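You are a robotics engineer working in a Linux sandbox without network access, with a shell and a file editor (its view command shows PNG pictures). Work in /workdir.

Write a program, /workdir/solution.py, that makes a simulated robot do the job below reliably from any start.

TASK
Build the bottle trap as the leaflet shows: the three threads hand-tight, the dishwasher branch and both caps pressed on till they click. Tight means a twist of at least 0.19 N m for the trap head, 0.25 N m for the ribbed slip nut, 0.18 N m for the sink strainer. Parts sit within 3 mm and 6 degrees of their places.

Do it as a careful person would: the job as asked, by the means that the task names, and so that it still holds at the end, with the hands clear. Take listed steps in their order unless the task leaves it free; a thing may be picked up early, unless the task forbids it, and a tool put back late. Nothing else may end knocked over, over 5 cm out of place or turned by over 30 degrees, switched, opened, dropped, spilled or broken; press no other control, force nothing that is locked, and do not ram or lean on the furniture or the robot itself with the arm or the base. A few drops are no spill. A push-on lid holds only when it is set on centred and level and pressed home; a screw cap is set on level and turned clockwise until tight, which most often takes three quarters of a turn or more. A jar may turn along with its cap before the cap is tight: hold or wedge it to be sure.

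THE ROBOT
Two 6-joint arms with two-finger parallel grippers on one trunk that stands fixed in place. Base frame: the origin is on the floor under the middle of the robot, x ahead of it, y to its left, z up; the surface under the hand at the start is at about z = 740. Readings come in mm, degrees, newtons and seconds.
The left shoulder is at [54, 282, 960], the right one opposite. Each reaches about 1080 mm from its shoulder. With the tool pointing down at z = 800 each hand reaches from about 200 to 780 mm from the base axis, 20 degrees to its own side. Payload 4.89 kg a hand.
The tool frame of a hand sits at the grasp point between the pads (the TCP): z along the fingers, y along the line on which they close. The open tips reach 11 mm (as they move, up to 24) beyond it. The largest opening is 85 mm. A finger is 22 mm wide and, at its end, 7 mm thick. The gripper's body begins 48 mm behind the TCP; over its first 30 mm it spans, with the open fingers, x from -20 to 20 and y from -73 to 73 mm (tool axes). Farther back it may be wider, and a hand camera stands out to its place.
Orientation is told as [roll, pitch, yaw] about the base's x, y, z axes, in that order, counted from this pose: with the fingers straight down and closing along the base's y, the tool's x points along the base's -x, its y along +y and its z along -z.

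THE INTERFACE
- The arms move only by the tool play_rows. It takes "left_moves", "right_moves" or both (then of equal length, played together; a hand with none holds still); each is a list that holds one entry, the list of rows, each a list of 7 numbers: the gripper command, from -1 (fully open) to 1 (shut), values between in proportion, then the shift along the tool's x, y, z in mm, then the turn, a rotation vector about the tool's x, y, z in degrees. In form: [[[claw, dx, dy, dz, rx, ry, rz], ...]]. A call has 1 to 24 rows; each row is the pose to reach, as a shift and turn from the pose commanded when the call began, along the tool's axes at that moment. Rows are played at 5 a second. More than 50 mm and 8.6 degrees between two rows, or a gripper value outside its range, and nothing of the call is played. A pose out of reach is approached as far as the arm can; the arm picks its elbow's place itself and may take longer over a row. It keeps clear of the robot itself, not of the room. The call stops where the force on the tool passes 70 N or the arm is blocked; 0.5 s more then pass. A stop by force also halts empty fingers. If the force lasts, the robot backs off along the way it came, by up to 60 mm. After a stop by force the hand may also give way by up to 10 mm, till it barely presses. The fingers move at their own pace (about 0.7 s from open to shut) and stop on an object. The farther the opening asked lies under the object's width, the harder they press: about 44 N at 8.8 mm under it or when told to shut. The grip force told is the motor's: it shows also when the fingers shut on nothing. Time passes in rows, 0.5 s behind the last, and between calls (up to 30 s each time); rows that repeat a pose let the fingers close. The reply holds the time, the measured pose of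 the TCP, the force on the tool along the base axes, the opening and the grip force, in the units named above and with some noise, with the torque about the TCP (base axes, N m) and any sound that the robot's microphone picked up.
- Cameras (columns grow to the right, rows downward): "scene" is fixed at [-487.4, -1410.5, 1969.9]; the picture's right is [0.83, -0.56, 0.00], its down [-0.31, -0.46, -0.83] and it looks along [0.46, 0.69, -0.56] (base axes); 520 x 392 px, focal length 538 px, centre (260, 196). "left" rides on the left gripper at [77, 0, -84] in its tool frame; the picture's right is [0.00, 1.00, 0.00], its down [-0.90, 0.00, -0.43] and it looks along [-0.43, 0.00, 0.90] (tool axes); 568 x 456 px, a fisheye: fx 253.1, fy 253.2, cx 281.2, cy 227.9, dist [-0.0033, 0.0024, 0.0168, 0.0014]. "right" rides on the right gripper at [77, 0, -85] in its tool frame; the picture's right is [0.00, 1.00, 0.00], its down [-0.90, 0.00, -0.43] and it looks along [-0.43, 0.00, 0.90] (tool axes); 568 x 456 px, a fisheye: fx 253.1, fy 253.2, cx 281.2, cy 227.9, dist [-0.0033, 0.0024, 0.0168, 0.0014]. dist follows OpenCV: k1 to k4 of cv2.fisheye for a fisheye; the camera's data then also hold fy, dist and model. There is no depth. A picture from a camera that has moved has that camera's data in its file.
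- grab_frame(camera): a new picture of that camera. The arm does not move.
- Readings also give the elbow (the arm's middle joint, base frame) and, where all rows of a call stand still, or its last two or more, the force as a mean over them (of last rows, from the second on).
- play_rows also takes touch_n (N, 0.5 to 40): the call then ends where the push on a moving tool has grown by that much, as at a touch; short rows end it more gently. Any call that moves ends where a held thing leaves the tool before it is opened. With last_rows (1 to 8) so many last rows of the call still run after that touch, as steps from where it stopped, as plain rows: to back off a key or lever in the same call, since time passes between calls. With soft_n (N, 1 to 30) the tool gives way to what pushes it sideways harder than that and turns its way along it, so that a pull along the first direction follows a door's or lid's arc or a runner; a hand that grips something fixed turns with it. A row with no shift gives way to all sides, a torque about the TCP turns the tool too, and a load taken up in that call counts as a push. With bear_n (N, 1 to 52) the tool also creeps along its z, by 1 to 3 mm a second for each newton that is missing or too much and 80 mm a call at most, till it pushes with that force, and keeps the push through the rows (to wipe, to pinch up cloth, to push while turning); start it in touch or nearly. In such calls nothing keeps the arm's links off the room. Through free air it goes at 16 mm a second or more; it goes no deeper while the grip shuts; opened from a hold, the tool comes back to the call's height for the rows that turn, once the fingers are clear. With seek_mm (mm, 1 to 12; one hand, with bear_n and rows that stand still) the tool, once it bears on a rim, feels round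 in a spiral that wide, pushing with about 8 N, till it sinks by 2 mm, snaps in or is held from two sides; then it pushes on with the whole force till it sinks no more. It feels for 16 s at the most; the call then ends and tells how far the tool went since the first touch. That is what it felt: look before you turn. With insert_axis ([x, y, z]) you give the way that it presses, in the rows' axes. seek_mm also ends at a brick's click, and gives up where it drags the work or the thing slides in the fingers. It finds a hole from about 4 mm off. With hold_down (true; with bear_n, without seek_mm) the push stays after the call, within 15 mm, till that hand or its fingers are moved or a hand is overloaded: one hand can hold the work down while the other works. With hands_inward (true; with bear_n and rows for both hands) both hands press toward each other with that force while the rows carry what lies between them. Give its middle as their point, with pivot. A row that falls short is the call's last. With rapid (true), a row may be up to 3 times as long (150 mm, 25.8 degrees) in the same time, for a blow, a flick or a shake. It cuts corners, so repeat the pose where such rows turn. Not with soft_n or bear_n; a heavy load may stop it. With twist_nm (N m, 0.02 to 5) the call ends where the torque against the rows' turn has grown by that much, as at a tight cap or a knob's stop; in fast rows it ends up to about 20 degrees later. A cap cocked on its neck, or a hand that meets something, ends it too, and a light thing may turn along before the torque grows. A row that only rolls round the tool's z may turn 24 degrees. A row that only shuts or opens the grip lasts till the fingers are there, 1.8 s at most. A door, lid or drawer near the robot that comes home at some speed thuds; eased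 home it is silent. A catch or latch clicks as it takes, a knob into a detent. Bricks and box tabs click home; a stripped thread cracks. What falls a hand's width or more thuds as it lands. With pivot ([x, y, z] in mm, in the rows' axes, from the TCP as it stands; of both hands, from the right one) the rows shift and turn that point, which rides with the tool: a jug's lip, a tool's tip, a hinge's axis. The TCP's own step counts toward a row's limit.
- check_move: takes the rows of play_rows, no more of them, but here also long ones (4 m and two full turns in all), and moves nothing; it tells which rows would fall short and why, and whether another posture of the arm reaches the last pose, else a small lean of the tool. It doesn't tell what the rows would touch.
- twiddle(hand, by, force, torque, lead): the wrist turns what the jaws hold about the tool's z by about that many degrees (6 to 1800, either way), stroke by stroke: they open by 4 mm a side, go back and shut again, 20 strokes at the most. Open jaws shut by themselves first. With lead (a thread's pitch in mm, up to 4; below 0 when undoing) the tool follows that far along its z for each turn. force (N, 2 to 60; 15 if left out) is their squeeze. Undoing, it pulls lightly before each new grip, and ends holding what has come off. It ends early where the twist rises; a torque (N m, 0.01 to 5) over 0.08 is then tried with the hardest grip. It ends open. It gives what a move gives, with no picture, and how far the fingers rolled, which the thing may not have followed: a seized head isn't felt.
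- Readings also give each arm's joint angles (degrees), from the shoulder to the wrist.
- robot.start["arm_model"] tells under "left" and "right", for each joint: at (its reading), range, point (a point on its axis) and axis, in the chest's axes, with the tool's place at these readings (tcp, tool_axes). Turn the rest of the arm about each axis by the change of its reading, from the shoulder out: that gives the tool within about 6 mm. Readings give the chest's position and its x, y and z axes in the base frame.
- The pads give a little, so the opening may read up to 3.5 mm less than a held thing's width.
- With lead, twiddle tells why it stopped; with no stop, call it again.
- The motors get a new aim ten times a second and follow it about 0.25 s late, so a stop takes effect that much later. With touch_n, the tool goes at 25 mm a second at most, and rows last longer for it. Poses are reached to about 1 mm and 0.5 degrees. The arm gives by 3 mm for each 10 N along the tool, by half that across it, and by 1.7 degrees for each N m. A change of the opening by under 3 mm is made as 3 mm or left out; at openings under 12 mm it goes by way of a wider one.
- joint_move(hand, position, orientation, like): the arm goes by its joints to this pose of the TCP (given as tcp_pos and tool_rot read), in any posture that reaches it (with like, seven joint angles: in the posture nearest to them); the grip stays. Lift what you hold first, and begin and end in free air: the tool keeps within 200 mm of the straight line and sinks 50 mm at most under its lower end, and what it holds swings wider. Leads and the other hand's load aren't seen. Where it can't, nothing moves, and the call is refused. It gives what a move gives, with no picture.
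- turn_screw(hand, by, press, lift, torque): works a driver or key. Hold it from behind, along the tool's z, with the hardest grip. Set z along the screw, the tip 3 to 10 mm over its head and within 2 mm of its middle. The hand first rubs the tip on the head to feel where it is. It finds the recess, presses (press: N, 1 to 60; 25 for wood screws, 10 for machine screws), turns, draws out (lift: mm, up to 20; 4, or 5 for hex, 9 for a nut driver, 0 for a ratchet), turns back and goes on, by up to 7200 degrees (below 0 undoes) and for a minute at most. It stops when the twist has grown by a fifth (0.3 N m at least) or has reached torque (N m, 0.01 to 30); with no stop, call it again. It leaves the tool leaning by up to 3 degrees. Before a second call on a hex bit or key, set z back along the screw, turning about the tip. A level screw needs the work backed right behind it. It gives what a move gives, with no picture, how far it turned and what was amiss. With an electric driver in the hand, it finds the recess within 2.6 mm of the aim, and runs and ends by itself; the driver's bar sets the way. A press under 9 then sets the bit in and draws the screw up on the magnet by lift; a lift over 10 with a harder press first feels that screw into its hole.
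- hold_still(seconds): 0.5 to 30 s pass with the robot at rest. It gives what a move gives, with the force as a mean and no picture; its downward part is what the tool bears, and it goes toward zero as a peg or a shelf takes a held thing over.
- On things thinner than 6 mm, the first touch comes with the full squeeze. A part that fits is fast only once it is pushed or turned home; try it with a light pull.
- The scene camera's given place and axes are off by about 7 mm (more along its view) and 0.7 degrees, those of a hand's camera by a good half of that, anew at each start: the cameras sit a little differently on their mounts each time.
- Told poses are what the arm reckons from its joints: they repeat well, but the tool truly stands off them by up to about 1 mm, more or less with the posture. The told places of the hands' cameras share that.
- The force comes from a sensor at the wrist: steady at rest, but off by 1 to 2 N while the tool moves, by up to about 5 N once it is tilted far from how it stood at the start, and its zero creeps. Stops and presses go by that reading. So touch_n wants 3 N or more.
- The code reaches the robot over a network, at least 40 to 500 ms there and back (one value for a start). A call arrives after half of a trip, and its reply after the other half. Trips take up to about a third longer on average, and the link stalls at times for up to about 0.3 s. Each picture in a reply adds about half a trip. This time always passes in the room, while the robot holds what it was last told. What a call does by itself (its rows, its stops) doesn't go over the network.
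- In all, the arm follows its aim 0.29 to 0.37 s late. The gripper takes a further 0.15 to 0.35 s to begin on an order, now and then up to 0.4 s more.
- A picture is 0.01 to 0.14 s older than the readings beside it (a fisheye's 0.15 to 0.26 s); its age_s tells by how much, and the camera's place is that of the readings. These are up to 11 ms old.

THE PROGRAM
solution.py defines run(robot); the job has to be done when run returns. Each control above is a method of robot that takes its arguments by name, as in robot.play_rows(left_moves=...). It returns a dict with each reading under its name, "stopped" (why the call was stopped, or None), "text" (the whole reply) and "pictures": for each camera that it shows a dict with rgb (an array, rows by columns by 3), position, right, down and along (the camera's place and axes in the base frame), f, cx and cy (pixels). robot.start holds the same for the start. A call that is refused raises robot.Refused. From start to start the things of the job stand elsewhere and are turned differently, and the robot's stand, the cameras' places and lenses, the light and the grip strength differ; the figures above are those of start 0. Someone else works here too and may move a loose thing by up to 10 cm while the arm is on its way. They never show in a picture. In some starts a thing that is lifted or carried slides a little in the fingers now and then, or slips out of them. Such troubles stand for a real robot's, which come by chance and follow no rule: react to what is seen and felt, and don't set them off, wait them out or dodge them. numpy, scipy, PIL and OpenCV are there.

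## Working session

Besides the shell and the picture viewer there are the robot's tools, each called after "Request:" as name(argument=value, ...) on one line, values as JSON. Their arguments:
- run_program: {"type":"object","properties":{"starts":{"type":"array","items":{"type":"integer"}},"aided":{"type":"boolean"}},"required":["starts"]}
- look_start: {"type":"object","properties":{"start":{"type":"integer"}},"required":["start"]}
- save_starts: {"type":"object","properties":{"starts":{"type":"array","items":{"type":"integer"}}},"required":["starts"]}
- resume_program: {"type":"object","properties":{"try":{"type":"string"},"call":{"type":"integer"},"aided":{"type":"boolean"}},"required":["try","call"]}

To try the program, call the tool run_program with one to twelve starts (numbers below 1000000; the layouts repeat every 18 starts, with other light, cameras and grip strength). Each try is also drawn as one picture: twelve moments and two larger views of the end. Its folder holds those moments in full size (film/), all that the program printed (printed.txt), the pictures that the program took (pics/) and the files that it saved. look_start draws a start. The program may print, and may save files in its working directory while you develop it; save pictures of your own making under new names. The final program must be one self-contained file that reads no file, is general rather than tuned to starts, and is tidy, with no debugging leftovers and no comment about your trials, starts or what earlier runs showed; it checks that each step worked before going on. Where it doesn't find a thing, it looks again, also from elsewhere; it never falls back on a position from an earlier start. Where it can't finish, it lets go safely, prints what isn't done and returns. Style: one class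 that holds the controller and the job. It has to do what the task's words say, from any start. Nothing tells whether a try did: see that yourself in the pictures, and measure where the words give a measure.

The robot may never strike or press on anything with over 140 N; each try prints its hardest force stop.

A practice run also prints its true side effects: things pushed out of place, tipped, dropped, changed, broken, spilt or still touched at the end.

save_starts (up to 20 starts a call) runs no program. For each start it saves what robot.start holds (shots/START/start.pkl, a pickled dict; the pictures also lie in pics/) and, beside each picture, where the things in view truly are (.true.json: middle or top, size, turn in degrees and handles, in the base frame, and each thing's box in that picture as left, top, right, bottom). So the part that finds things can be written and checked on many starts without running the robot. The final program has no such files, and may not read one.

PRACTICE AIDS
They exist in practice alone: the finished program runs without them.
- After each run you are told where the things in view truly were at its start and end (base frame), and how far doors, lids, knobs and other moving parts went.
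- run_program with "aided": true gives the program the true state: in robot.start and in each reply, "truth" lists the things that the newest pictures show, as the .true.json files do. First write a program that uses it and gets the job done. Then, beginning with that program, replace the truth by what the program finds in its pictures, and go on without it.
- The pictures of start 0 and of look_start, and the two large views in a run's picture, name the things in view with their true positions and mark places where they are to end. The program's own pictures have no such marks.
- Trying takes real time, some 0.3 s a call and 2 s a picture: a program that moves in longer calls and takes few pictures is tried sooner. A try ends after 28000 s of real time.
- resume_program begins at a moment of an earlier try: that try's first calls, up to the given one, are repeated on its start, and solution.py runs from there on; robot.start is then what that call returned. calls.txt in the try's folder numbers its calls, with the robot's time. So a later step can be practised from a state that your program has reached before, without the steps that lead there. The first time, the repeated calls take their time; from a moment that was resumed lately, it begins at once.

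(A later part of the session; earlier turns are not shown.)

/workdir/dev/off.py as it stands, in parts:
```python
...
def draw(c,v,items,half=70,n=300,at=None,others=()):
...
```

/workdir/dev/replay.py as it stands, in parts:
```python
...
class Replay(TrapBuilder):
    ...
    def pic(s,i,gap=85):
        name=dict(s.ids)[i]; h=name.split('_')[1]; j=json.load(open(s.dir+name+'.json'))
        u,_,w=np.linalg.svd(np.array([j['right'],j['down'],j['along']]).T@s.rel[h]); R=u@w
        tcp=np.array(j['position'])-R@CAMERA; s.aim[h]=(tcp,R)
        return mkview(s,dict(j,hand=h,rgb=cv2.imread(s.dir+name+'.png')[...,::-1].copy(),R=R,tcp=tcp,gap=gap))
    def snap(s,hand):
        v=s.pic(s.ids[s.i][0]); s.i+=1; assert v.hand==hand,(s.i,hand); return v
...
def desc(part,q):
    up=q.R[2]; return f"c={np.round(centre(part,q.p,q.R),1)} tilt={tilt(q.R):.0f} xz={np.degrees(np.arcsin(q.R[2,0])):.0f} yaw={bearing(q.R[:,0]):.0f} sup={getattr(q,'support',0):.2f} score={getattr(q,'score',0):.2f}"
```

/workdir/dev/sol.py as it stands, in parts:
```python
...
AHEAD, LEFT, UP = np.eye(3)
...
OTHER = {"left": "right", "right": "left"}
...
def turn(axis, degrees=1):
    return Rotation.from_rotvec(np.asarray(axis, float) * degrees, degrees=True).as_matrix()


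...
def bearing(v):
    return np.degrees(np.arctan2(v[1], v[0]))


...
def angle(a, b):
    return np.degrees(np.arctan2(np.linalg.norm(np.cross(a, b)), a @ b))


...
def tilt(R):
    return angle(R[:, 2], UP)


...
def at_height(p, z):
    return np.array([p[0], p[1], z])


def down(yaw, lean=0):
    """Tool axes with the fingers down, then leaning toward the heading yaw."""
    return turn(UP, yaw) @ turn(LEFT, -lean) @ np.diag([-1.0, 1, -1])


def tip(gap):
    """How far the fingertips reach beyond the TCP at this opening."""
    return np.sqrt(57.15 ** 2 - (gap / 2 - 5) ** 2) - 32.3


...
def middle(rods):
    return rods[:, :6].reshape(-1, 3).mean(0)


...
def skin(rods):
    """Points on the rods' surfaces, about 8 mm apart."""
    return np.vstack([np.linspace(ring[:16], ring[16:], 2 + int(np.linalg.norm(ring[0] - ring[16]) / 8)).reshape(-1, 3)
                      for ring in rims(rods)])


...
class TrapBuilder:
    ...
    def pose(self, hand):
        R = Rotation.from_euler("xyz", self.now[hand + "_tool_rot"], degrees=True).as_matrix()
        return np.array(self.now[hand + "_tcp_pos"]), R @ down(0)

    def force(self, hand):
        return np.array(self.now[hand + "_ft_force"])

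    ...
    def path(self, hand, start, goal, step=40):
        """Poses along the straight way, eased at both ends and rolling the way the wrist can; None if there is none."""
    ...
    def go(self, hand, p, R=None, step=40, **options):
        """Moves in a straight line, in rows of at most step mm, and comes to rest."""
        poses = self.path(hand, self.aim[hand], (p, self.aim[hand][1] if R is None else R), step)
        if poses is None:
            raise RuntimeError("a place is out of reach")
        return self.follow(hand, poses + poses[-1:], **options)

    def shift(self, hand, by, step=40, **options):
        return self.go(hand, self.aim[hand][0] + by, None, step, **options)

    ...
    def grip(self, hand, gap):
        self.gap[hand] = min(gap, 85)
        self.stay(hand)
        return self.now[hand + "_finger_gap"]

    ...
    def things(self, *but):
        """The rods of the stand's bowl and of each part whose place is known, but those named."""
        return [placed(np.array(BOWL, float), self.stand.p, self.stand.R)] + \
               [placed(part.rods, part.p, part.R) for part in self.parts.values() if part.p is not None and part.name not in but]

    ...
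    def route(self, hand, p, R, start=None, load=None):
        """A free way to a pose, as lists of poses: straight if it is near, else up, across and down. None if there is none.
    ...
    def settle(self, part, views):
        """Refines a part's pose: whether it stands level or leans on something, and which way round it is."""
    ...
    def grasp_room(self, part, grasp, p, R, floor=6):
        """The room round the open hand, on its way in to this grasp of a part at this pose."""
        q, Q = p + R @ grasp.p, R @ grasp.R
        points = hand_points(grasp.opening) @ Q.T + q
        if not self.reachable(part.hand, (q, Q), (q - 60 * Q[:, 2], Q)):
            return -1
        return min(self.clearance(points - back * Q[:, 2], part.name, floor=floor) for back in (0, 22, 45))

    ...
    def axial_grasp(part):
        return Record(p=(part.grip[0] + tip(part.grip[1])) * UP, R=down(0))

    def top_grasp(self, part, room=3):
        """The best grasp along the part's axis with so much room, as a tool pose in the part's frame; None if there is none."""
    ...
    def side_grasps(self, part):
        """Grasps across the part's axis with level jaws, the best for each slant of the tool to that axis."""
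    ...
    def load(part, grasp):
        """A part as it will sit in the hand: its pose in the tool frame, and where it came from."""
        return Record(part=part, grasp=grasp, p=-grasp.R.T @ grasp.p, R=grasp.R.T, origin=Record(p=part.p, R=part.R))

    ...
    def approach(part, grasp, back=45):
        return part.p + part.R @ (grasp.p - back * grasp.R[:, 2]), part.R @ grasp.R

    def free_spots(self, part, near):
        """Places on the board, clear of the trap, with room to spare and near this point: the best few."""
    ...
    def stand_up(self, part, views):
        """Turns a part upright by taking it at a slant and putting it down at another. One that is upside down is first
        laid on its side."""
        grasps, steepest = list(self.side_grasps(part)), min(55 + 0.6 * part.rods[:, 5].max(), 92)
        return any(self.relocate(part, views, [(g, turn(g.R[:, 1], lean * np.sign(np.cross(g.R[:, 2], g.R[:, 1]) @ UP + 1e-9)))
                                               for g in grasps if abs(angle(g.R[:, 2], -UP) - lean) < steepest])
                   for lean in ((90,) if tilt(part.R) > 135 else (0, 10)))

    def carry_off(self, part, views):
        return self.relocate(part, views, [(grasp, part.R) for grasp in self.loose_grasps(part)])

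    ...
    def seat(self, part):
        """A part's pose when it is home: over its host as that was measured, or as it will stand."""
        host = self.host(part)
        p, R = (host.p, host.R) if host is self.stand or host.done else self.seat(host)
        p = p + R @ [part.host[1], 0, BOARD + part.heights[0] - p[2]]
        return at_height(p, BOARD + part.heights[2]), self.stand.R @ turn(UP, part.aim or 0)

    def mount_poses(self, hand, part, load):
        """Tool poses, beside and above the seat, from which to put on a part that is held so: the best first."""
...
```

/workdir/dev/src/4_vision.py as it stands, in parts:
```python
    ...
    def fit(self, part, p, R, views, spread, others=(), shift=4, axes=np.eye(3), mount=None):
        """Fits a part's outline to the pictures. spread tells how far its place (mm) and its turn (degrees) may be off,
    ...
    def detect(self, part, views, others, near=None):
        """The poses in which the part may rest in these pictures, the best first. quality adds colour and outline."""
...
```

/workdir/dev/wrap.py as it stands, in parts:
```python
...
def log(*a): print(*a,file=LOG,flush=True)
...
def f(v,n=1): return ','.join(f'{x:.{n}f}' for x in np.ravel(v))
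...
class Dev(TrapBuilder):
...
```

View /tmp/va.png

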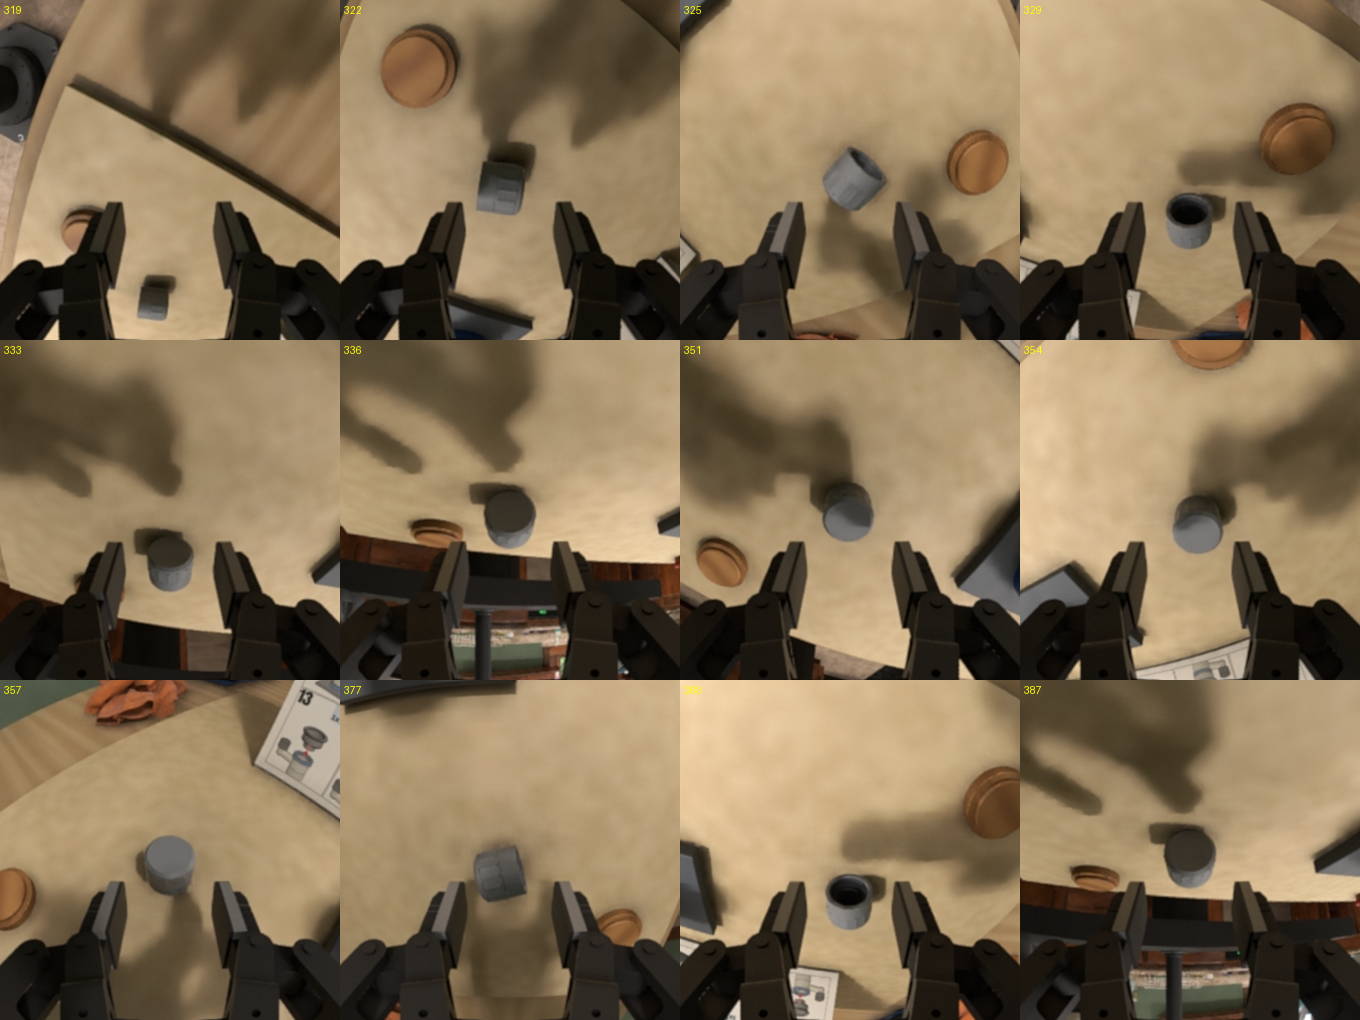

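View /tmp/vb.png

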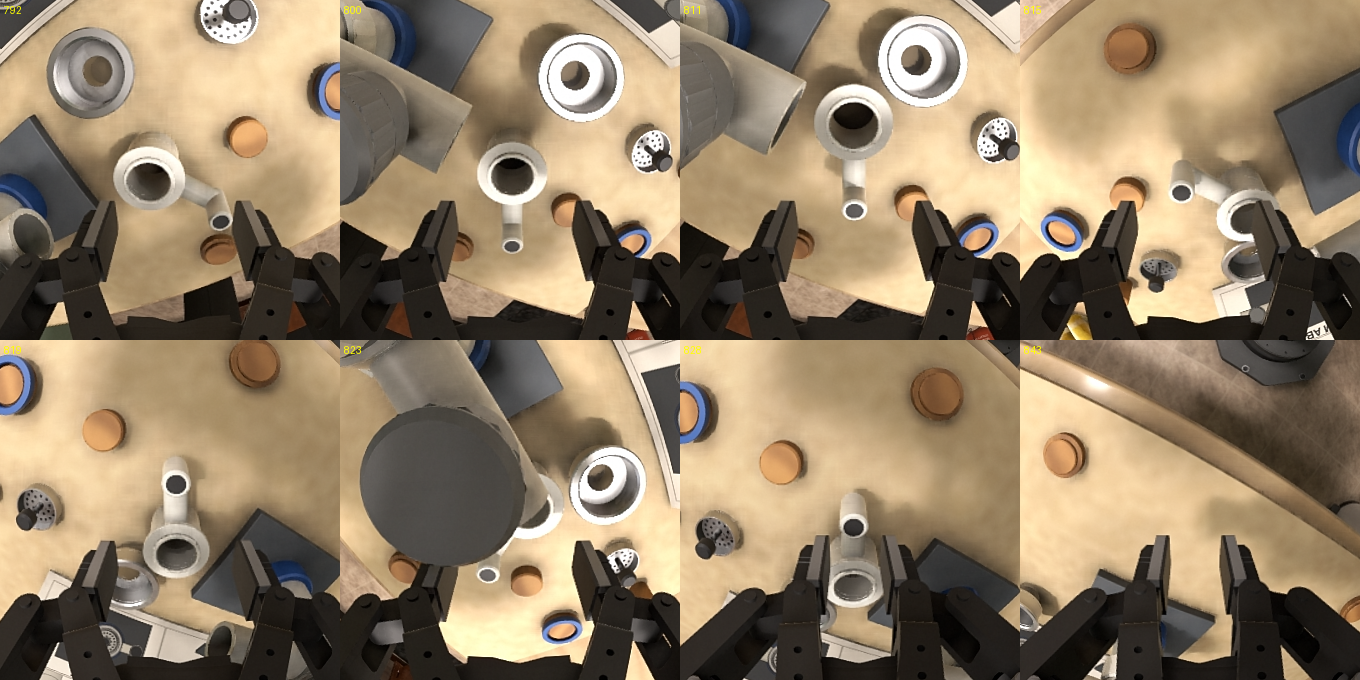

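View /tmp/v.png

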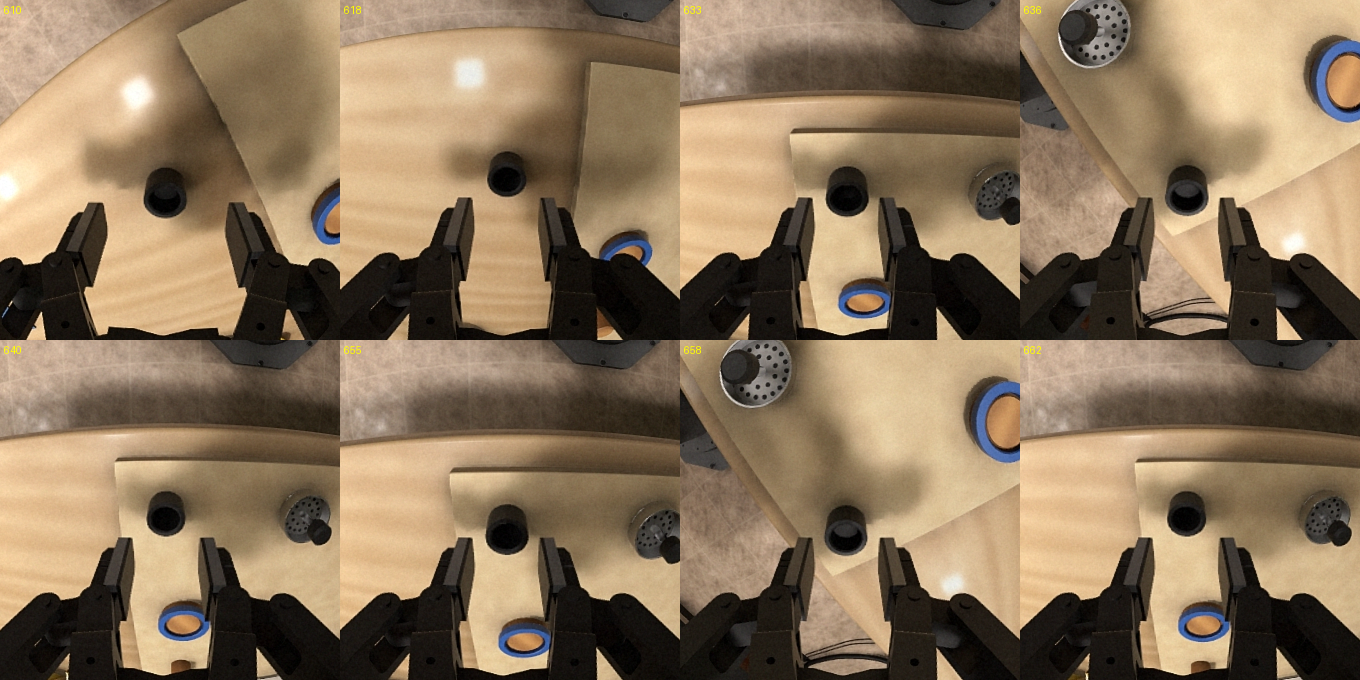

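```bash
cd /workdir && awk '/^== /{p=($0~/spigot/)} p' runs/030_start221/log.txt | cut -c1-150; sed -n 44,99p dev/src/7_grasp.py; cat > /tmp/r2.py <<'E'
import sys; sys.path.insert(0,'/workdir/dev')
from replay import *
c=Replay('044_start290'); b=c.parts['dishwasher branch']; print(c.stand.p,desc(b,b))
for q in c.parts.values():
    if q is b: break
    q.p,q.R=c.seat(q); q.done=q.on=True
ims=[]
for ids in ((792,797),(811,815),(819,823)):
    views=[c.pic(i) for i in ids]
    found=c.detect(b,views,c.things(b.name),near=b.p+b.R@middle(b.rods))
    for q in found[:3]: print(ids,desc(b,q))
    b.p,b.R=found[0].p,found[0].R; c.settle(b,views); print('  ->',desc(b,b))
    ims+=[draw(c,w,[(b,b.p,b.R)],half=80,n=300) for w in views]
cv2.imwrite('/tmp/v.png',np.vstack([np.hstack(ims[::2]),np.hstack(ims[1::2])]))
E
OMP_NUM_THREADS=1 python3 /tmp/r2.py
```

```text
== spigot cap call 483 pic 78 t=953.0
  located q=0.70+0.59 err=-0.9,0.0,1.9 t179/180
  grip room=12 slant=130 w=23.8 g=24.3/36.5 F=1.5,-0.3,0.3
  put down spigot cap -159,-321,12 lean 90 dz=0.1
  located q=0.74+0.63 err=-0.5,-0.8,1.1 t91/90
  grip room=13 slant=70 w=23.8 g=24.8/38.9 F=0.6,-0.5,0.2
  put down spigot cap -165,-316,2 lean 10 dz=0.1
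  located q=0.80+0.61 err=-0.7,0.2,0.2 t0/0
  grip room=17 slant=0 w=24.8 g=24.3/34.2 F=0.7,0.1,-0.2
  lineup held d=-0.3,0.8,-0.0 tilt=0.0 true d=-1,-1,0 t0 seat d=0.1,0.8 sup=0.63,0.55,0.55,0.83 tint=0.70
  lowered z=211.4 want 212 touch F=0.1,-0.4,1.0 
  push True True tips=218.5
  inspect True d=1.2,-0.4,-0.2 t=1.3 sup=0.59 tint=0.94 err=-0.8,0.5,-0.0 t0/1 [962.0, 982.0]

    def side_grasps(self, part):
        """Grasps across the part's axis with level jaws, the best for each slant of the tool to that axis."""
        heights = np.arange(0.5, part.rods[:, 5].max())
        main = part.rods[~part.rods[:, [0, 1, 3, 4]].any(1)]
        radius = np.where((heights[:, None] > main[:, 2]) & (heights[:, None] < main[:, 5]), main[:, 6], 0).max(1)
        level = np.cross(part.R[:, 2], UP)
        for across in (level, -level) if np.linalg.norm(level) > 0.1 else map(heading, range(0, 360, 45)):
            frame = turn(UP, bearing(across @ part.R) - 90)
            for slant in range(-150, 151, 10):
                R, found = frame @ down(0, slant), []
                for station in heights[-1] - np.array([0, 3, 7, 12, 18, 40]) if (part.R @ R)[2, 2] < -0.4 else ():
                    for depth in (2, 5, 9, 14):
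                        x, _, z = ((heights - station)[:, None] * R[2]).T
                        under = radius * (abs(x) < 11) * (z < depth - 1) * (z > depth - 34)
                        width, line = 2 * under.max(), (under > under.max() - 0.5).sum()
                        if width == 0 or line < 8:
                            continue
                        grasp = Record(p=station * UP + (depth - tip(width)) * R[:, 2], R=R, width=width, opening=width + 12,
                                       squeeze=min(part.grip[2] + 1, 10))
                        if self.encloses(part, grasp):
                            grasp.room = self.grasp_room(part, grasp, part.p, part.R)
                            grasp.merit = min(grasp.room, 12) + 0.4 * min(line, 20) + 0.3 * depth - 0.1 * abs(abs(slant) - 50)
                            found += [grasp] * bool(grasp.room > 6)
                yield from sorted(found, key=lambda g: -g.merit)[:2]

    def loose_grasps(self, part):
        """Grasps with level jaws by which a part can be carried off as it lies: across one of its rods, or by its ends."""
        length, holds = part.rods[:, 5].max(), []
        if length < 70 and abs(part.R[2, 2]) < 0.2:
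            holds += [(part.p + part.R[:, 2] * length / 2, bearing(part.R[:, 2]) + yaw, length) for yaw in (90, 270)]
        for rod in placed(part.rods, part.p, part.R):
            axis = rod[3:6] - rod[:3]
            yaws = range(0, 360, 30) if abs(unit(axis)[2]) > 0.8 else (bearing(axis), bearing(-axis))
            if axis @ axis > 60:
                holds += [(rod[:3] + share * axis, yaw, 2 * rod[6]) for share in (0.15, 0.5, 0.85) for yaw in yaws]
        for (point, yaw, width), lean, dip in product(holds, range(-60, 61, 20), (4.5, 9)):
            R = down(yaw, lean)
            p = point - dip * UP - R @ [-11 * np.sign(R[2, 0].round(2)), 0, tip(width)]
            grasp = Record(p=(p - part.p) @ part.R, R=part.R.T @ R, width=width, opening=width + 10, squeeze=part.grip[2])
            if self.encloses(part, grasp):
                grasp.room = self.grasp_room(part, grasp, part.p, part.R, floor=3.5)
                off_centre = np.linalg.norm(point - part.p - part.R @ middle(part.rods))
                grasp.merit = min(grasp.room, 8) + 0.6 * dip + 0.1 * width - 0.1 * off_centre - 0.05 * abs(lean)
                if grasp.room > 4:
                    yield grasp

    @staticmethod
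    def load(part, grasp):
        """A part as it will sit in the hand: its pose in the tool frame, and where it came from."""
        return Record(part=part, grasp=grasp, p=-grasp.R.T @ grasp.p, R=grasp.R.T, origin=Record(p=part.p, R=part.R))

    @staticmethod
    def approach(part, grasp, back=45):
        return part.p + part.R @ (grasp.p - back * grasp.R[:, 2]), part.R @ grasp.R

[635.36797698 -49.43919145 752.03722888] c=[ 588.  -196.9  778.9] tilt=0 xz=-0 yaw=-149 sup=0.00 score=0.00
(792, 797) c=[ 588.1 -197.4  779.4] tilt=0 xz=-0 yaw=-149 sup=0.73 score=0.67
(792, 797) c=[ 588.4 -199.   780.4] tilt=85 xz=10 yaw=-135 sup=0.25 score=0.44
(792, 797) c=[ 587.3 -197.   780. ] tilt=86 xz=9 yaw=-159 sup=0.23 score=0.45
  -> c=[ 588.1 -197.4  779.2] tilt=0 xz=-0 yaw=-149 sup=0.00 score=0.00
(811, 815) c=[ 611.7 -184.4  779.3] tilt=0 xz=-0 yaw=-149 sup=0.62 score=0.57
(811, 815) c=[ 612.8 -185.8  774.3] tilt=85 xz=8 yaw=-159 sup=0.22 score=0.41
(811, 815) c=[ 608.7 -186.9  777.7] tilt=83 xz=12 yaw=-134 sup=0.20 score=0.40
  -> c=[ 611.7 -184.5  779.2] tilt=0 xz=-0 yaw=-149 sup=0.00 score=0.00
(819, 823) c=[ 612.  -183.5  779.5] tilt=0 xz=0 yaw=-149 sup=0.68 score=0.60
(819, 823) c=[ 646.5 -184.2  779.6] tilt=0 xz=-0 yaw=-32 sup=0.55 score=0.34
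(819, 823) c=[ 611.7 -183.5  778.4] tilt=88 xz=7 yaw=-160 sup=0.34 score=0.39
  -> c=[ 612.  -183.4  779.3] tilt=0 xz=0 yaw=-149 sup=0.00 score=0.00
```

```bash
cd /workdir && python3 - <<'E'
import os
d='runs/044_start290/'
ids=sorted(int(f.split('_')[0]) for f in os.listdir(d+'pics') if f.endswith('png') and not f.startswith('000'))
L=[l.split() for l in open(d+'calls.txt')]; G=[l for l in L if l[3]=='grab_frame']
m={i:int(g[0]) for i,g in zip(ids,G)}; print(len(ids),len(G),{i:m[i] for i in(800,811,823,828,843)})
print(' '.join(f'{l[0]}:{l[1]}' for l in L[m[800]-1:m[843]]))
E
sed -n 52,110p dev/src/3_motion.py; sed -n 60,135p dev/src/5_room.py | head -60
```

```text
171 171 {800: 739, 811: 750, 823: 761, 828: 766, 843: 781}
739:1431.3 740:1432.7 741:1435.0 742:1436.5 743:1438.4 744:1439.7 745:1441.2 746:1442.7 747:1444.2 748:1445.8 749:1446.9 750:1447.0 751:1452.0 752:1453.8 753:1455.0 754:1455.0 755:1460.2 756:1461.3 757:1461.4 758:1466.4 759:1470.1 760:1471.2 761:1471.3 762:1478.1 763:1479.4 764:1487.5 765:1488.5 766:1488.6 767:1490.0 768:1492.3 769:1494.0 770:1496.0 771:1497.5 772:1502.2 773:1503.2 774:1505.3 775:1507.2 776:1508.7 777:1510.3 778:1511.8 779:1513.1 780:1514.2 781:1514.3
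        if abs(cosine) > 0.99:
            return None
        elbow = np.arccos(cosine)
        shoulder = np.arctan2(end @ out, end[2]) - np.arctan2(arm.fore * np.sin(elbow), arm.upper + arm.fore * cosine)
        roll = np.arctan2(R[:, 0] @ np.cross(link, R[:, 2]), -R[:, 0] @ link)
        q = np.array([-side * pan, *np.degrees([shoulder, elbow, shoulder + elbow + np.arctan2(link[2], link @ out),
                                                np.arccos(-side * (R[:, 2] @ normal)), -side * roll])])
        return q if (q > arm.range[:, 0] + 1).all() and (q < arm.range[:, 1] - 1).all() and q[4] > 15 else None

    def reachable(self, hand, *poses):
        """Whether the arm gets to all these poses with its wrist at ease."""
        return all(q is not None and q[3] < 215 and 25 < q[4] < 155 and abs(q[5]) < ROLL_LIMIT
                   for q in (self.joints(hand, *pose) for pose in poses))

    def path(self, hand, start, goal, step=40):
        """Poses along the straight way, eased at both ends and rolling the way the wrist can; None if there is none."""
        (p0, R0), (p, R) = start, goal
        lean = rotvec(swing(R0[:, 2], R[:, 2]))
        short = rotvec((turn(lean) @ R0).T @ R)[2]
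        for roll in (short, short - 360 * np.sign(short)):
            n = int(np.ceil(1.3 * max(0.1, np.linalg.norm(p - p0) / step, np.linalg.norm([*lean, roll]) / 8.4)))
            share = np.arange(n + 1) / n
            poses = [(p0 + (p - p0) * u, turn(lean, u) @ R0 @ turn(UP, roll * u))
                     for u in share - 0.3 * np.sin(2 * np.pi * share) / (2 * np.pi)]
            q = [self.joints(hand, *pose) for pose in poses]
            if all(x is not None for x in q) and abs(np.diff(q, axis=0)).max() < 60:
                return poses[1:]
        return None

    def play(self, hand, poses, **options):
        """Plays up to 24 poses as one call. Returns why it stopped early, or None."""
        p0, R0 = self.aim[hand]
        claw = float(np.clip(1 - 2 * self.gap[hand] / 85, -1, 1))
        rows = [[claw, *(R0.T @ (p - p0)).tolist(), *rotvec(R0.T @ R).tolist()] for p, R in poses]
        try:
            self.now = self.robot.play_rows(**{hand + "_moves": [rows]}, **options)
        except self.robot.Refused as refusal:
            raise RuntimeError(f"a move was refused: {refusal}") from None
        self.sounds += self.now["text"].partition("heard")[2]
        stopped, (p, R), (q, Q) = self.now["stopped"], poses[-1], self.pose(hand)
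        if stopped:
            self.aim = {each: self.pose(each) for each in SIDES}
            if "held thing" in stopped and any(self.held[each] and each in stopped for each in SIDES):
                raise RuntimeError("it slipped out of the fingers")
        elif "bear_n" in options:
            self.aim[hand] = p + R[:, 2] * ((q - 0.5 * self.force(hand) - p) @ R[:, 2]), R
        elif options or np.linalg.norm(self.force(hand)) > 3:
            self.aim[hand] = p, R
        else:
            trust = 1 if np.linalg.norm(q - p) > 1.5 else 0.25 * (np.linalg.norm(p - p0) > 3)
            self.aim[hand] = p + trust * (q - p), R @ turn(rotvec(R.T @ Q), trust)
        return stopped

    def follow(self, hand, poses, **options):
        for i in range(0, len(poses), 20):
            stopped = self.play(hand, poses[i:i + 20], **options)
            if stopped and not options:
                raise RuntimeError("the arm was stopped: " + stopped)
            if stopped:
                stops = list(zip([start] + up + back[::-1], up + back[::-1] + [(p, R)]))
                legs = [self.path(hand, *ends, step=22 if ends is stops[-1] else 40) for ends in stops]
                if None in legs:
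                    break
                if all(clear(self.path(hand, *ends, step=20) or leg, margin) for ends, leg in zip(stops[1:-1], legs[1:])):
                    return legs if clear(legs[-1], 3) else None
        return None

    def travel(self, hand, p, R):
        legs = self.route(hand, p, R)
        if legs is None:
            raise RuntimeError("no free way to a place")
        self.follow(hand, sum(legs, []) + [(p, R)])

    def park(self, hand):
        p = np.array([430, 430 * SIDES[hand], 1080.0])
        if apart(self.aim[hand][0], p) > 10:
            self.travel(hand, p, down(0))

    def outlook(self, hand, point, yaw, elevation, near):
        """A free pose from which the camera looks at a point along the heading yaw, from this high up and, if it can, near."""
        R = down(yaw, max(0, 55 - elevation))
        sight = heading(yaw) * np.cos(np.radians(elevation)) - UP * np.sin(np.radians(elevation))
        body = self.body(hand) @ R.T
        for reach in range(near, near + 150, 20):
            p = point - reach * sight - R @ CAMERA
            if self.reachable(hand, (p, R)) and min(self.clearance(body + p + z * UP) for z in (0, 40, 80)) > 14:
                return p, R
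        return None

    def look_at(self, hand, point, elevation=60, near=160, count=2):
        """Pictures of a point from as different sides as can be had."""
        poses = {yaw: self.outlook(hand, point, yaw, elevation, near) for yaw in range(-180, 180, 30)}
        poses, used, views = {yaw: pose for yaw, pose in poses.items() if pose}, [], []
        while poses and len(views) < count:
            present = bearing(-self.aim[hand][1][:, 0])
            yaw = min(poses, key=lambda y: poses[y][0][2] + 0.2 * abs(wrap(y - present))
                      + sum(max(0, 120 - abs(wrap(y - other))) for other in used))
            pose = poses.pop(yaw)
            if self.route(hand, *pose):
                self.travel(hand, *pose)
                used.append(yaw)
                views.append(self.snap(hand))
        if not views:
            raise RuntimeError("no place to look from")
        return views
```

```bash
cd /workdir && cat >> /tmp/r2.py <<'E'
v=c.pic(828,27); print('tool',np.round(v.tcp,1),np.round(v.R,2).tolist())
b.hand=b.fitter='right'; c.aim['left']=(np.array([430,430,1080.]),down(0))
print('top',c.top_grasp(b), [round(c.grasp_room(b,Record(p=(39.5+tip(47.8))*UP,R=down(y),opening=55.8),b.p,b.R),1) for y in range(0,180,15)])
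c.pick=lambda part,g,views:(print('grasp',np.round(g.p,1),'slant',angle(g.R[:,2],-UP),'yaw',bearing(-g.R[:,0]),g.width,g.opening,g.room),setattr(c,'g',g))
c.put_down=lambda hand,place:print('place',np.round(place.p),bearing(place.R[:,0]),place.merit)
print(c.stand_up(b,[]),c.carry_off(b,[]))
ims=[cv2.imread(c.dir+n+'.png') for n in('828_right','843_right','846_right')]
cv2.imwrite('/tmp/v.png',np.hstack(ims))
E
OMP_NUM_THREADS=1 python3 /tmp/r2.py | tail -6
```

```text
  -> c=[ 612.  -183.4  779.3] tilt=0 xz=0 yaw=-149 sup=0.00 score=0.00
tool [ 585.8 -198.6  844.4] [[-0.86, -0.51, -0.0], [-0.51, 0.86, 0.0], [0.0, 0.0, -1.0]]
top None [np.float64(-5.4), np.float64(-4.0), np.float64(-3.5), np.float64(-8.9), np.float64(-6.3), np.float64(-6.4), np.float64(-1.0), np.float64(-5.8), np.float64(-8.4), np.float64(-7.5), np.float64(-8.2), np.float64(-8.1)]
grasp [50.3 -0.  45.7] slant 8.055590712325888e-05 yaw -179.99999999995052 17.0 27.0 11.026518151185385
place [485. -64. 752.] -149.36381638065748 24.0
False True
```

View /tmp/v.png

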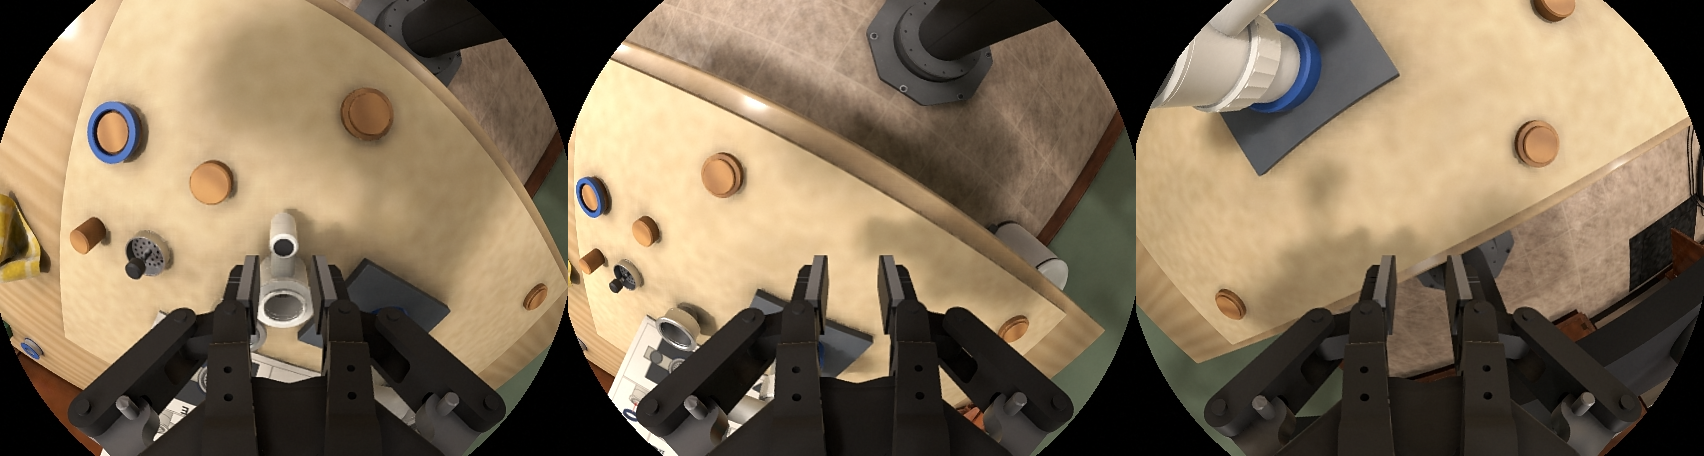

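```bash
cd /workdir && cat > solution.py <<'E'
import sys; sys.path.insert(0,'/workdir/dev')
from wrap import *
def run(robot):
    c=Dev(robot); h='right'; c.gap[h]=7
    def show(t):
        c.robot.T.pop('dishwasher branch',None); c.snap(h); c.robot.grab_frame(camera='scene'); log(t,f(c.pose(h)[0]),'F',f(c.force(h)),c.now[h+'_finger_gap'],c.now[h+'_finger_force'],c.robot.T.get('dishwasher branch'))
    log(robot.start.get('text','')[:600])
    show('start'); p=c.aim[h][0]
    c.go(h,p-32*UP,step=15,touch_n=5); show('8')
    c.go(h,p-46*UP,step=1.5,touch_n=3); show('down')
    c.aim[h]=c.pose(h)[0],c.aim[h][1]; c.grip(h,27); show('open')
    c.shift(h,10*UP,step=5); show('up')
    c.shift(h,35*UP,step=20); show('up2')
E
```

```text
(no output)
```

Request:
resume_program(try="044_start290", call=773, aided=true)

```text
start 290: the program ran to its end; ended at 1520 s after 23 calls; force stops 0; side effects: none; picture: runs/045_start290/film.png
truly, at the start (base frame, mm): catch cup middle [473.0, -3.0, 785.0], turned 76.0 degrees; bowl seal middle [495.0, 200.0, 763.0], turned -90.0 degrees; vent float middle [745.0, 182.0, 764.0], turned -13.0 degrees; dip tube middle [611.0, -423.0, 822.0], turned -129.0 degrees; slip washer middle [485.0, -190.0, 764.0], turned -90.0 degrees; strainer gasket middle [585.0, -350.0, 763.0], turned -90.0 degrees; strainer insert middle [674.0, -288.0, 770.0], turned -164.0 degrees; trap head middle [644.0, 231.0, 775.0], turned 80.0 degrees; vent cap middle [523.0, 278.0, 765.0], turned 49.0 degrees; ribbed slip nut middle [449.0, -280.0, 763.0], turned -34.0 degrees; dishwasher branch middle [589.0, -196.0, 779.0], turned 31.0 degrees; spigot cap middle [448.0, -428.0, 752.0], turned -179.0 degrees; sink strainer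 middle [685.0, -190.0, 772.0], turned -90.0 degrees; trap bowl stand middle [635.0, -50.0, 791.0], turned -90.0 degrees; trap parts board middle [690.0, -50.0, 761.0], turned -90.0 degrees; leaflet middle [839.0, -50.0, 885.0], turned -90.0 degrees
truly, at the end (base frame, mm): catch cup middle [635.0, -49.0, 807.0], turned -81.0 degrees; bowl seal middle [635.0, -49.0, 833.0], turned 141.0 degrees; vent float middle [636.0, -114.0, 887.0], turned -147.0 degrees; dip tube middle [635.0, -50.0, 859.0], turned 10.0 degrees; slip washer middle [635.0, -50.0, 898.0], turned 48.0 degrees; strainer gasket middle [585.0, -350.0, 763.0], turned -90.0 degrees; strainer insert middle [674.0, -288.0, 770.0], turned -164.0 degrees; trap head middle [635.0, -81.0, 857.0], turned -90.0 degrees; vent cap middle [636.0, -114.0, 893.0], turned 39.0 degrees; ribbed slip nut middle [635.0, -50.0, 896.0], turned 54.0 degrees; dishwasher branch middle [438.0, -56.0, 765.0], turned 51.0 degrees; spigot cap middle [448.0, -428.0, 752.0], turned -179.0 degrees; sink strainer middle [685.0, -190.0, 772.0], turned -90.0 degrees; trap bowl stand middle [635.0, -50.0, 791.0], turned -90.0 degrees; trap parts board middle [690.0, -50.0, 761.0], turned -90.0 degrees; leaflet middle [841.0, -49.0, 885.0], turned -90.0 degrees
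```

```bash
cd /workdir && cp dev/sol.py solution.py; d=$(ls -d runs/*_start290 | tail -1); echo $d; cat $d/log.txt | cut -c1-260
```

```text
runs/045_start290
time_s: 1503.2
left_tcp_pos: [430.5, 429.9, 1079.8]
left_tool_rot: [-0.1, 0.0, 0.1]
left_ft_force: [-1.1, 1.3, -0.1]
left_moment: [-0.21, -0.16, 0.01]
left_finger_gap: 44.8
left_finger_force: 0.1
left_joint angles: [-22.8, -19.9, 0.0, 115.4, 95.5, 89.9, -22.7]
left_elbow: [-71.1, 358.1, 1360.0]
right_tcp_pos: [442.5, -89.5, 837.8]
right_tool_rot: [0.1, 0.1, 30.6]
right_ft_force: [0.2, -0.8, -0.3]
right_moment: [0.09, 0.01, 0.0]
right_finger_gap: 16.8
right_finger_force: 24.8
right_joint angles: [25.4, 16.6, 0.0, 120.5, 136.9, 89.9, -5.2]
right_elbow: [167.2, -362.0, 1367.0]
right joints allow 
start 442.5,-89.5,837.8 F 0.3,-0.9,-0.1 16.8 24.7 {'name': 'dishwasher branch', 'centre': [470.0, -74.0, 817.0], 'size': [88.0, 48.0, 54.0], 'yaw': 31.0, 'tilt': 3, 'foot_top_z': [788.0, 846.0]}
8 442.5,-89.6,806.0 F 0.6,-0.6,0.1 16.8 25.6 {'name': 'dishwasher branch', 'centre': [470.0, -74.0, 785.0], 'size': [88.0, 48.0, 54.0], 'yaw': 31.0, 'tilt': 3, 'foot_top_z': [756.0, 815.0]}
down 443.0,-89.2,801.6 F 0.9,-1.1,0.1 16.8 25.0 {'name': 'dishwasher branch', 'centre': [470.0, -73.0, 781.0], 'size': [88.0, 48.0, 54.0], 'yaw': 31.0, 'tilt': 3, 'foot_top_z': [752.0, 810.0]}
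open 442.9,-89.2,801.6 F 0.5,-0.9,0.5 27.2 0.1 {'name': 'dishwasher branch', 'centre': [458.0, -80.0, 776.0], 'size': [88.0, 48.0, 54.0], 'yaw': 29.0, 'tilt': 26, 'foot_top_z': [732.0, 820.0]}
up 442.0,-89.9,811.4 F 0.6,-0.8,0.2 27.2 0.0 {'name': 'dishwasher branch', 'centre': [458.0, -79.0, 776.0], 'size': [88.0, 48.0, 54.0], 'yaw': 29.0, 'tilt': 26, 'foot_top_z': [732.0, 821.0]}
up2 442.2,-90.0,846.5 F 0.4,-1.0,0.1 27.2 0.0 {'name': 'dishwasher branch', 'centre': [438.0, -56.0, 765.0], 'size': [88.0, 48.0, 54.0], 'yaw': 51.0, 'tilt': 85, 'foot_top_z': [721.0, 809.0]}
```

```bash
cd /workdir && cat > /tmp/r3.py <<'E'
import sys; sys.path.insert(0,'/workdir/dev')
from replay import *
c=Replay('044_start293'); b=c.parts['spigot cap']; print(c.stand.p,desc(b,b))
for q in c.parts.values():
    able=c.mount_poses(q.hand,q,c.load(q,c.axial_grasp(q))); q.fitter=q.hand if able else OTHER[q.hand]
for q in c.parts.values():
    if q is b: break
    q.p,q.R=c.seat(q); q.done=q.on=True
print('fitter',b.fitter)
c.aim['left']=(np.array([430,430,1080.]),down(0))
for ids in ((610,613),(633,636),(655,658)):
    views=[c.pic(i) for i in ids]
    found=c.detect(b,views,c.things(b.name),near=b.p+b.R@middle(b.rods))
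    for q in found[:2]: print(ids,desc(b,q))
    b.p,b.R=found[0].p,found[0].R; b.hand='right'; c.settle(b,views); print('  ->',desc(b,b))
    gs=list(c.side_grasps(b)); print(len(gs),sorted({round(angle(g.R[:,2],-UP)) for g in gs}))
    c.pick=lambda part,g,views:print('grasp',np.round(g.p,1),'slant',angle(g.R[:,2],-UP),g.width,g.room)
    c.put_down=lambda hand,place:print('place',np.round(place.p),tilt(place.R),place.merit)
    print(c.stand_up(b,[]), [np.round(s-c.stand.p) for s in c.free_spots(b,b.p)])
    b.p=np.array([419,-315,752.])
E
OMP_NUM_THREADS=1 python3 /tmp/r3.py
```

```text
[ 5.84016480e+02 -3.89468314e-01  7.51968910e+02] c=[ 460.5 -398.8  749.7] tilt=180 xz=0 yaw=-176 sup=0.00 score=0.00
fitter right
(610, 613) c=[ 460.8 -399.5  751.3] tilt=180 xz=0 yaw=-174 sup=0.73 score=0.61
(610, 613) c=[ 460.6 -399.2  752.6] tilt=0 xz=0 yaw=-4 sup=0.57 score=0.58
  -> c=[ 460.7 -399.6  750.5] tilt=180 xz=-0 yaw=-174 sup=0.00 score=0.00
65 [120, 130, 140, 150]
False [array([-166., -314.,   -0.]), array([-165.,  -29.,   -0.]), array([-150.,   30.,    0.]), array([-135.,   90.,    0.]), array([-105.,  135.,    0.])]
(633, 636) c=[ 419.  -314.2  763.4] tilt=180 xz=0 yaw=169 sup=0.78 score=0.78
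(633, 636) c=[ 418.9 -314.   764.6] tilt=0 xz=0 yaw=5 sup=0.61 score=0.75
  -> c=[ 419.1 -314.3  762.4] tilt=180 xz=0 yaw=168 sup=0.00 score=0.00
66 [120, 130, 140, 150]
False [array([-166., -314.,   -0.]), array([-165.,  -29.,   -0.]), array([-165.,   31.,    0.]), array([-135.,   75.,    0.]), array([-165.,  121.,    0.])]
(655, 658) c=[ 418.3 -314.   763.3] tilt=180 xz=0 yaw=-167 sup=0.75 score=0.80
(655, 658) c=[ 418.3 -314.   764.7] tilt=0 xz=0 yaw=-12 sup=0.59 score=0.76
  -> c=[ 418.4 -314.1  762.3] tilt=180 xz=0 yaw=-172 sup=0.00 score=0.00
66 [120, 130, 140, 150]
False [array([-166., -314.,   -0.]), array([-165.,  -29.,   -0.]), array([-165.,   31.,    0.]), array([-135.,   75.,    0.]), array([-165.,  121.,    0.])]
```

```bash
cd /workdir && sed -i 's/for ids in ((610,613),(633,636),(655,658)):/for ids in ((610,613),):/' /tmp/r3.py && cat >> /tmp/r3.py <<'E'
b.p,b.R=found[0].p,found[0].R; c.settle(b,views)
for g in sorted(gs,key=lambda g:-g.merit)[:66:3]:
    att=turn(g.R[:,1],90*np.sign(np.cross(g.R[:,2],g.R[:,1])@UP+1e-9)); load=c.load(b,g)
    grasp=Record(p=g.p,R=g.R,opening=g.opening); rooms=[]
    for spot in c.free_spots(b,b.p):
        for yaw in range(0,360,30):
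            R=turn(UP,yaw)@att; pts=skin(b.rods)@R.T; p=spot-at_height(R@middle(b.rods[:1]),pts[:,2].min())
            rooms.append(c.grasp_room(b,grasp,p,R))
    print(round(angle(g.R[:,2],-UP)),np.round(g.p,1),f'merit {g.merit:.1f} room {g.room:.1f} route',bool(c.route('right',*c.approach(b,g))),'tool after',round(angle(att@g.R[:,2],-UP)),'best room',round(max(rooms),1))
E
OMP_NUM_THREADS=1 python3 /tmp/r3.py | tail -22; diff <(sed -n '/def stand_up/,/^$/p' dev/sol_v2.py) <(sed -n '/def stand_up/,/^$/p' dev/sol.py) | head -40
```

```text
120 [  1.5 -13.3  -6.2] merit 12.8 room 11.5 route True tool after 30 best room 5.4
120 [-13.3  -1.5  -6.2] merit 12.8 room 11.5 route True tool after 30 best room 5.4
120 [ 7.1 -5.6 -3.7] merit 11.8 room 9.0 route True tool after 30 best room 1.1
130 [-1.3 11.7 -8.4] merit 11.8 room 11.5 route True tool after 40 best room 4.6
130 [-11.7  -1.3  -8.4] merit 11.8 room 11.5 route True tool after 40 best room 4.6
130 [-5.  -6.2 -5.2] merit 10.9 room 8.3 route True tool after 40 best room 0.8
140 [ 0.7 -6.7 -6.5] merit 10.5 room 8.1 route True tool after 50 best room 1.0
140 [-0.7  6.7 -6.5] merit 10.5 room 8.1 route True tool after 50 best room 1.0
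140 [ 5.2 -4.2 -6.5] merit 10.5 room 8.1 route True tool after 50 best room 1.0
140 [  1.1  -9.9 -10.3] merit 10.4 room 11.9 route True tool after 50 best room 4.2
140 [ -1.1   9.9 -10.3] merit 10.4 room 11.9 route True tool after 50 best room 4.2
140 [  7.7  -6.2 -10.3] merit 10.4 room 11.9 route True tool after 50 best room 4.2
150 [ 0.6 -5.2 -7.5] merit 9.3 room 8.3 route True tool after 60 best room -1
150 [-0.6  5.2 -7.5] merit 9.3 room 8.3 route True tool after 60 best room -1
150 [ 3.3  4.1 -7.5] merit 9.3 room 8.3 route True tool after 60 best room 1.8
150 [ 4.1 -3.3 -7.5] merit 9.3 room 8.3 route True tool after 60 best room -1
150 [-5.2 -0.6 -7.5] merit 9.3 room 8.3 route True tool after 60 best room -1
150 [  4.8   6.  -11.9] merit 9.1 room 12.7 route True tool after 60 best room 4.3
150 [  6.   -4.8 -11.9] merit 9.1 room 12.7 route True tool after 60 best room 4.3
150 [ -0.9   7.7 -11.9] merit 9.1 room 12.7 route True tool after 60 best room -1
150 [ -6.    4.8 -11.9] merit 9.1 room 12.7 route True tool after 60 best room 4.3
120 [-1.9 16.7 -8.2] merit 6.1 room 7.6 route True tool after 30 best room 8.9
2,18c2,7
<         """Turns a part upright by taking it at a slant and putting it down at another. One that is upside down, or
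<         that can't be taken at such a slant where it lies, is first laid on its side on a free spot.
<         Returns whether there was room for that."""
<         grasps, plans = sorted(self.side_grasps(part), key=lambda g: -g.merit), []
<         for lean in (90,) if tilt(part.R) > 135 else (0, 10, tilt(part.R)):
<             for grasp in grasps:
<                 if len(plans) < 3 and abs(angle(grasp.R[:, 2], -UP) - lean) < min(55 + 0.6 * part.rods[:, 5].max(), 92):
<                     p, R = self.approach(part, grasp, 0)
<                     place = self.resting_place(self.load(part, grasp), (p + 44 * UP, R), lean)
<                     if place and self.route(part.hand, *self.approach(part, grasp)):
<                         plans.append((grasp, place))
<             if plans:
<                 grasp, place = max(plans, key=lambda plan: plan[0].merit + plan[1].merit)
<                 self.pick(part, grasp, views)
<                 self.put_down(part.hand, place)
<                 return True
<         return False
---
>         """Turns a part upright by taking it at a slant and putting it down at another. One that is upside down is first
>         laid on its side."""
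>         grasps, steepest = list(self.side_grasps(part)), min(55 + 0.6 * part.rods[:, 5].max(), 92)
>         return any(self.relocate(part, views, [(g, turn(g.R[:, 1], lean * np.sign(np.cross(g.R[:, 2], g.R[:, 1]) @ UP + 1e-9)))
>                                                for g in grasps if abs(angle(g.R[:, 2], -UP) - lean) < steepest])
>                    for lean in ((90,) if tilt(part.R) > 135 else (0, 10)))
```

```bash
cd /workdir && cat > /tmp/r4.py <<'E'
import sys; sys.path.insert(0,'/workdir/dev')
from replay import *
c=Replay('044_start290'); b=c.parts['vent cap']
for q in c.parts.values():
    if q is b: break
    q.p,q.R=c.seat(q); q.done=q.on=True
b.hand='left'; c.outlook=lambda *a:None
ims=[]
for ids,ends,chk in (((372,377),(380,384),387),((393,398),(401,405),408),((444,448),(451,456),459)):
    views=[c.pic(i) for i in ids]
    found=c.detect(b,views,c.things(b.name),near=np.array([590,131,765.]))
    for q in found[:2]: print(ids,desc(b,q),round(bearing(q.R[:,2])))
    b.p,b.R=found[0].p,found[0].R; b.last=None; c.settle(b,views); print('  ->',desc(b,b),round(bearing(b.R[:,2])))
    more=[c.pic(i) for i in ends]; v=c.pic(chk,43)
    k=c.fit(b,b.p,b.R,[v],[6,6,.1,1,1,3],c.things(b.name),shift=5); print('  check',desc(b,k))
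    ims.append(np.hstack([draw(c,w,[(b,b.p,b.R)],half=40,n=240) for w in views+more+[v]]))
cv2.imwrite('/tmp/v.png',np.vstack(ims))
E
OMP_NUM_THREADS=1 python3 /tmp/r4.py
```

```text
(372, 377) c=[590.6 132.9 769.1] tilt=90 xz=-90 yaw=19 sup=0.48 score=0.71 17
(372, 377) c=[590.4 132.4 767.4] tilt=180 xz=-0 yaw=180 sup=0.21 score=0.61 85
  -> c=[589.5 132.3 769.6] tilt=93 xz=-87 yaw=15 sup=0.00 score=0.00 -166
  check c=[593.  133.2 769.4] tilt=92 xz=-88 yaw=16 sup=0.62 score=0.00
(393, 398) c=[590.7 132.8 769.3] tilt=90 xz=-89 yaw=85 sup=0.78 score=0.72 15
(393, 398) c=[590.2 132.7 767.9] tilt=180 xz=-0 yaw=178 sup=0.28 score=0.65 27
  -> c=[589.  132.3 769.1] tilt=91 xz=-88 yaw=62 sup=0.00 score=0.00 -165
  check c=[591.4 132.8 769.1] tilt=91 xz=-88 yaw=62 sup=0.65 score=0.00
(444, 448) c=[590.4 130.4 768.9] tilt=89 xz=-89 yaw=5 sup=0.64 score=0.70 16
(444, 448) c=[591.  130.6 768.2] tilt=180 xz=-0 yaw=177 sup=0.25 score=0.62 0
  -> c=[589.5 130.2 769.5] tilt=94 xz=-86 yaw=11 sup=0.00 score=0.00 -166
  check c=[594.  131.6 769.4] tilt=93 xz=-87 yaw=11 sup=0.54 score=0.00
```

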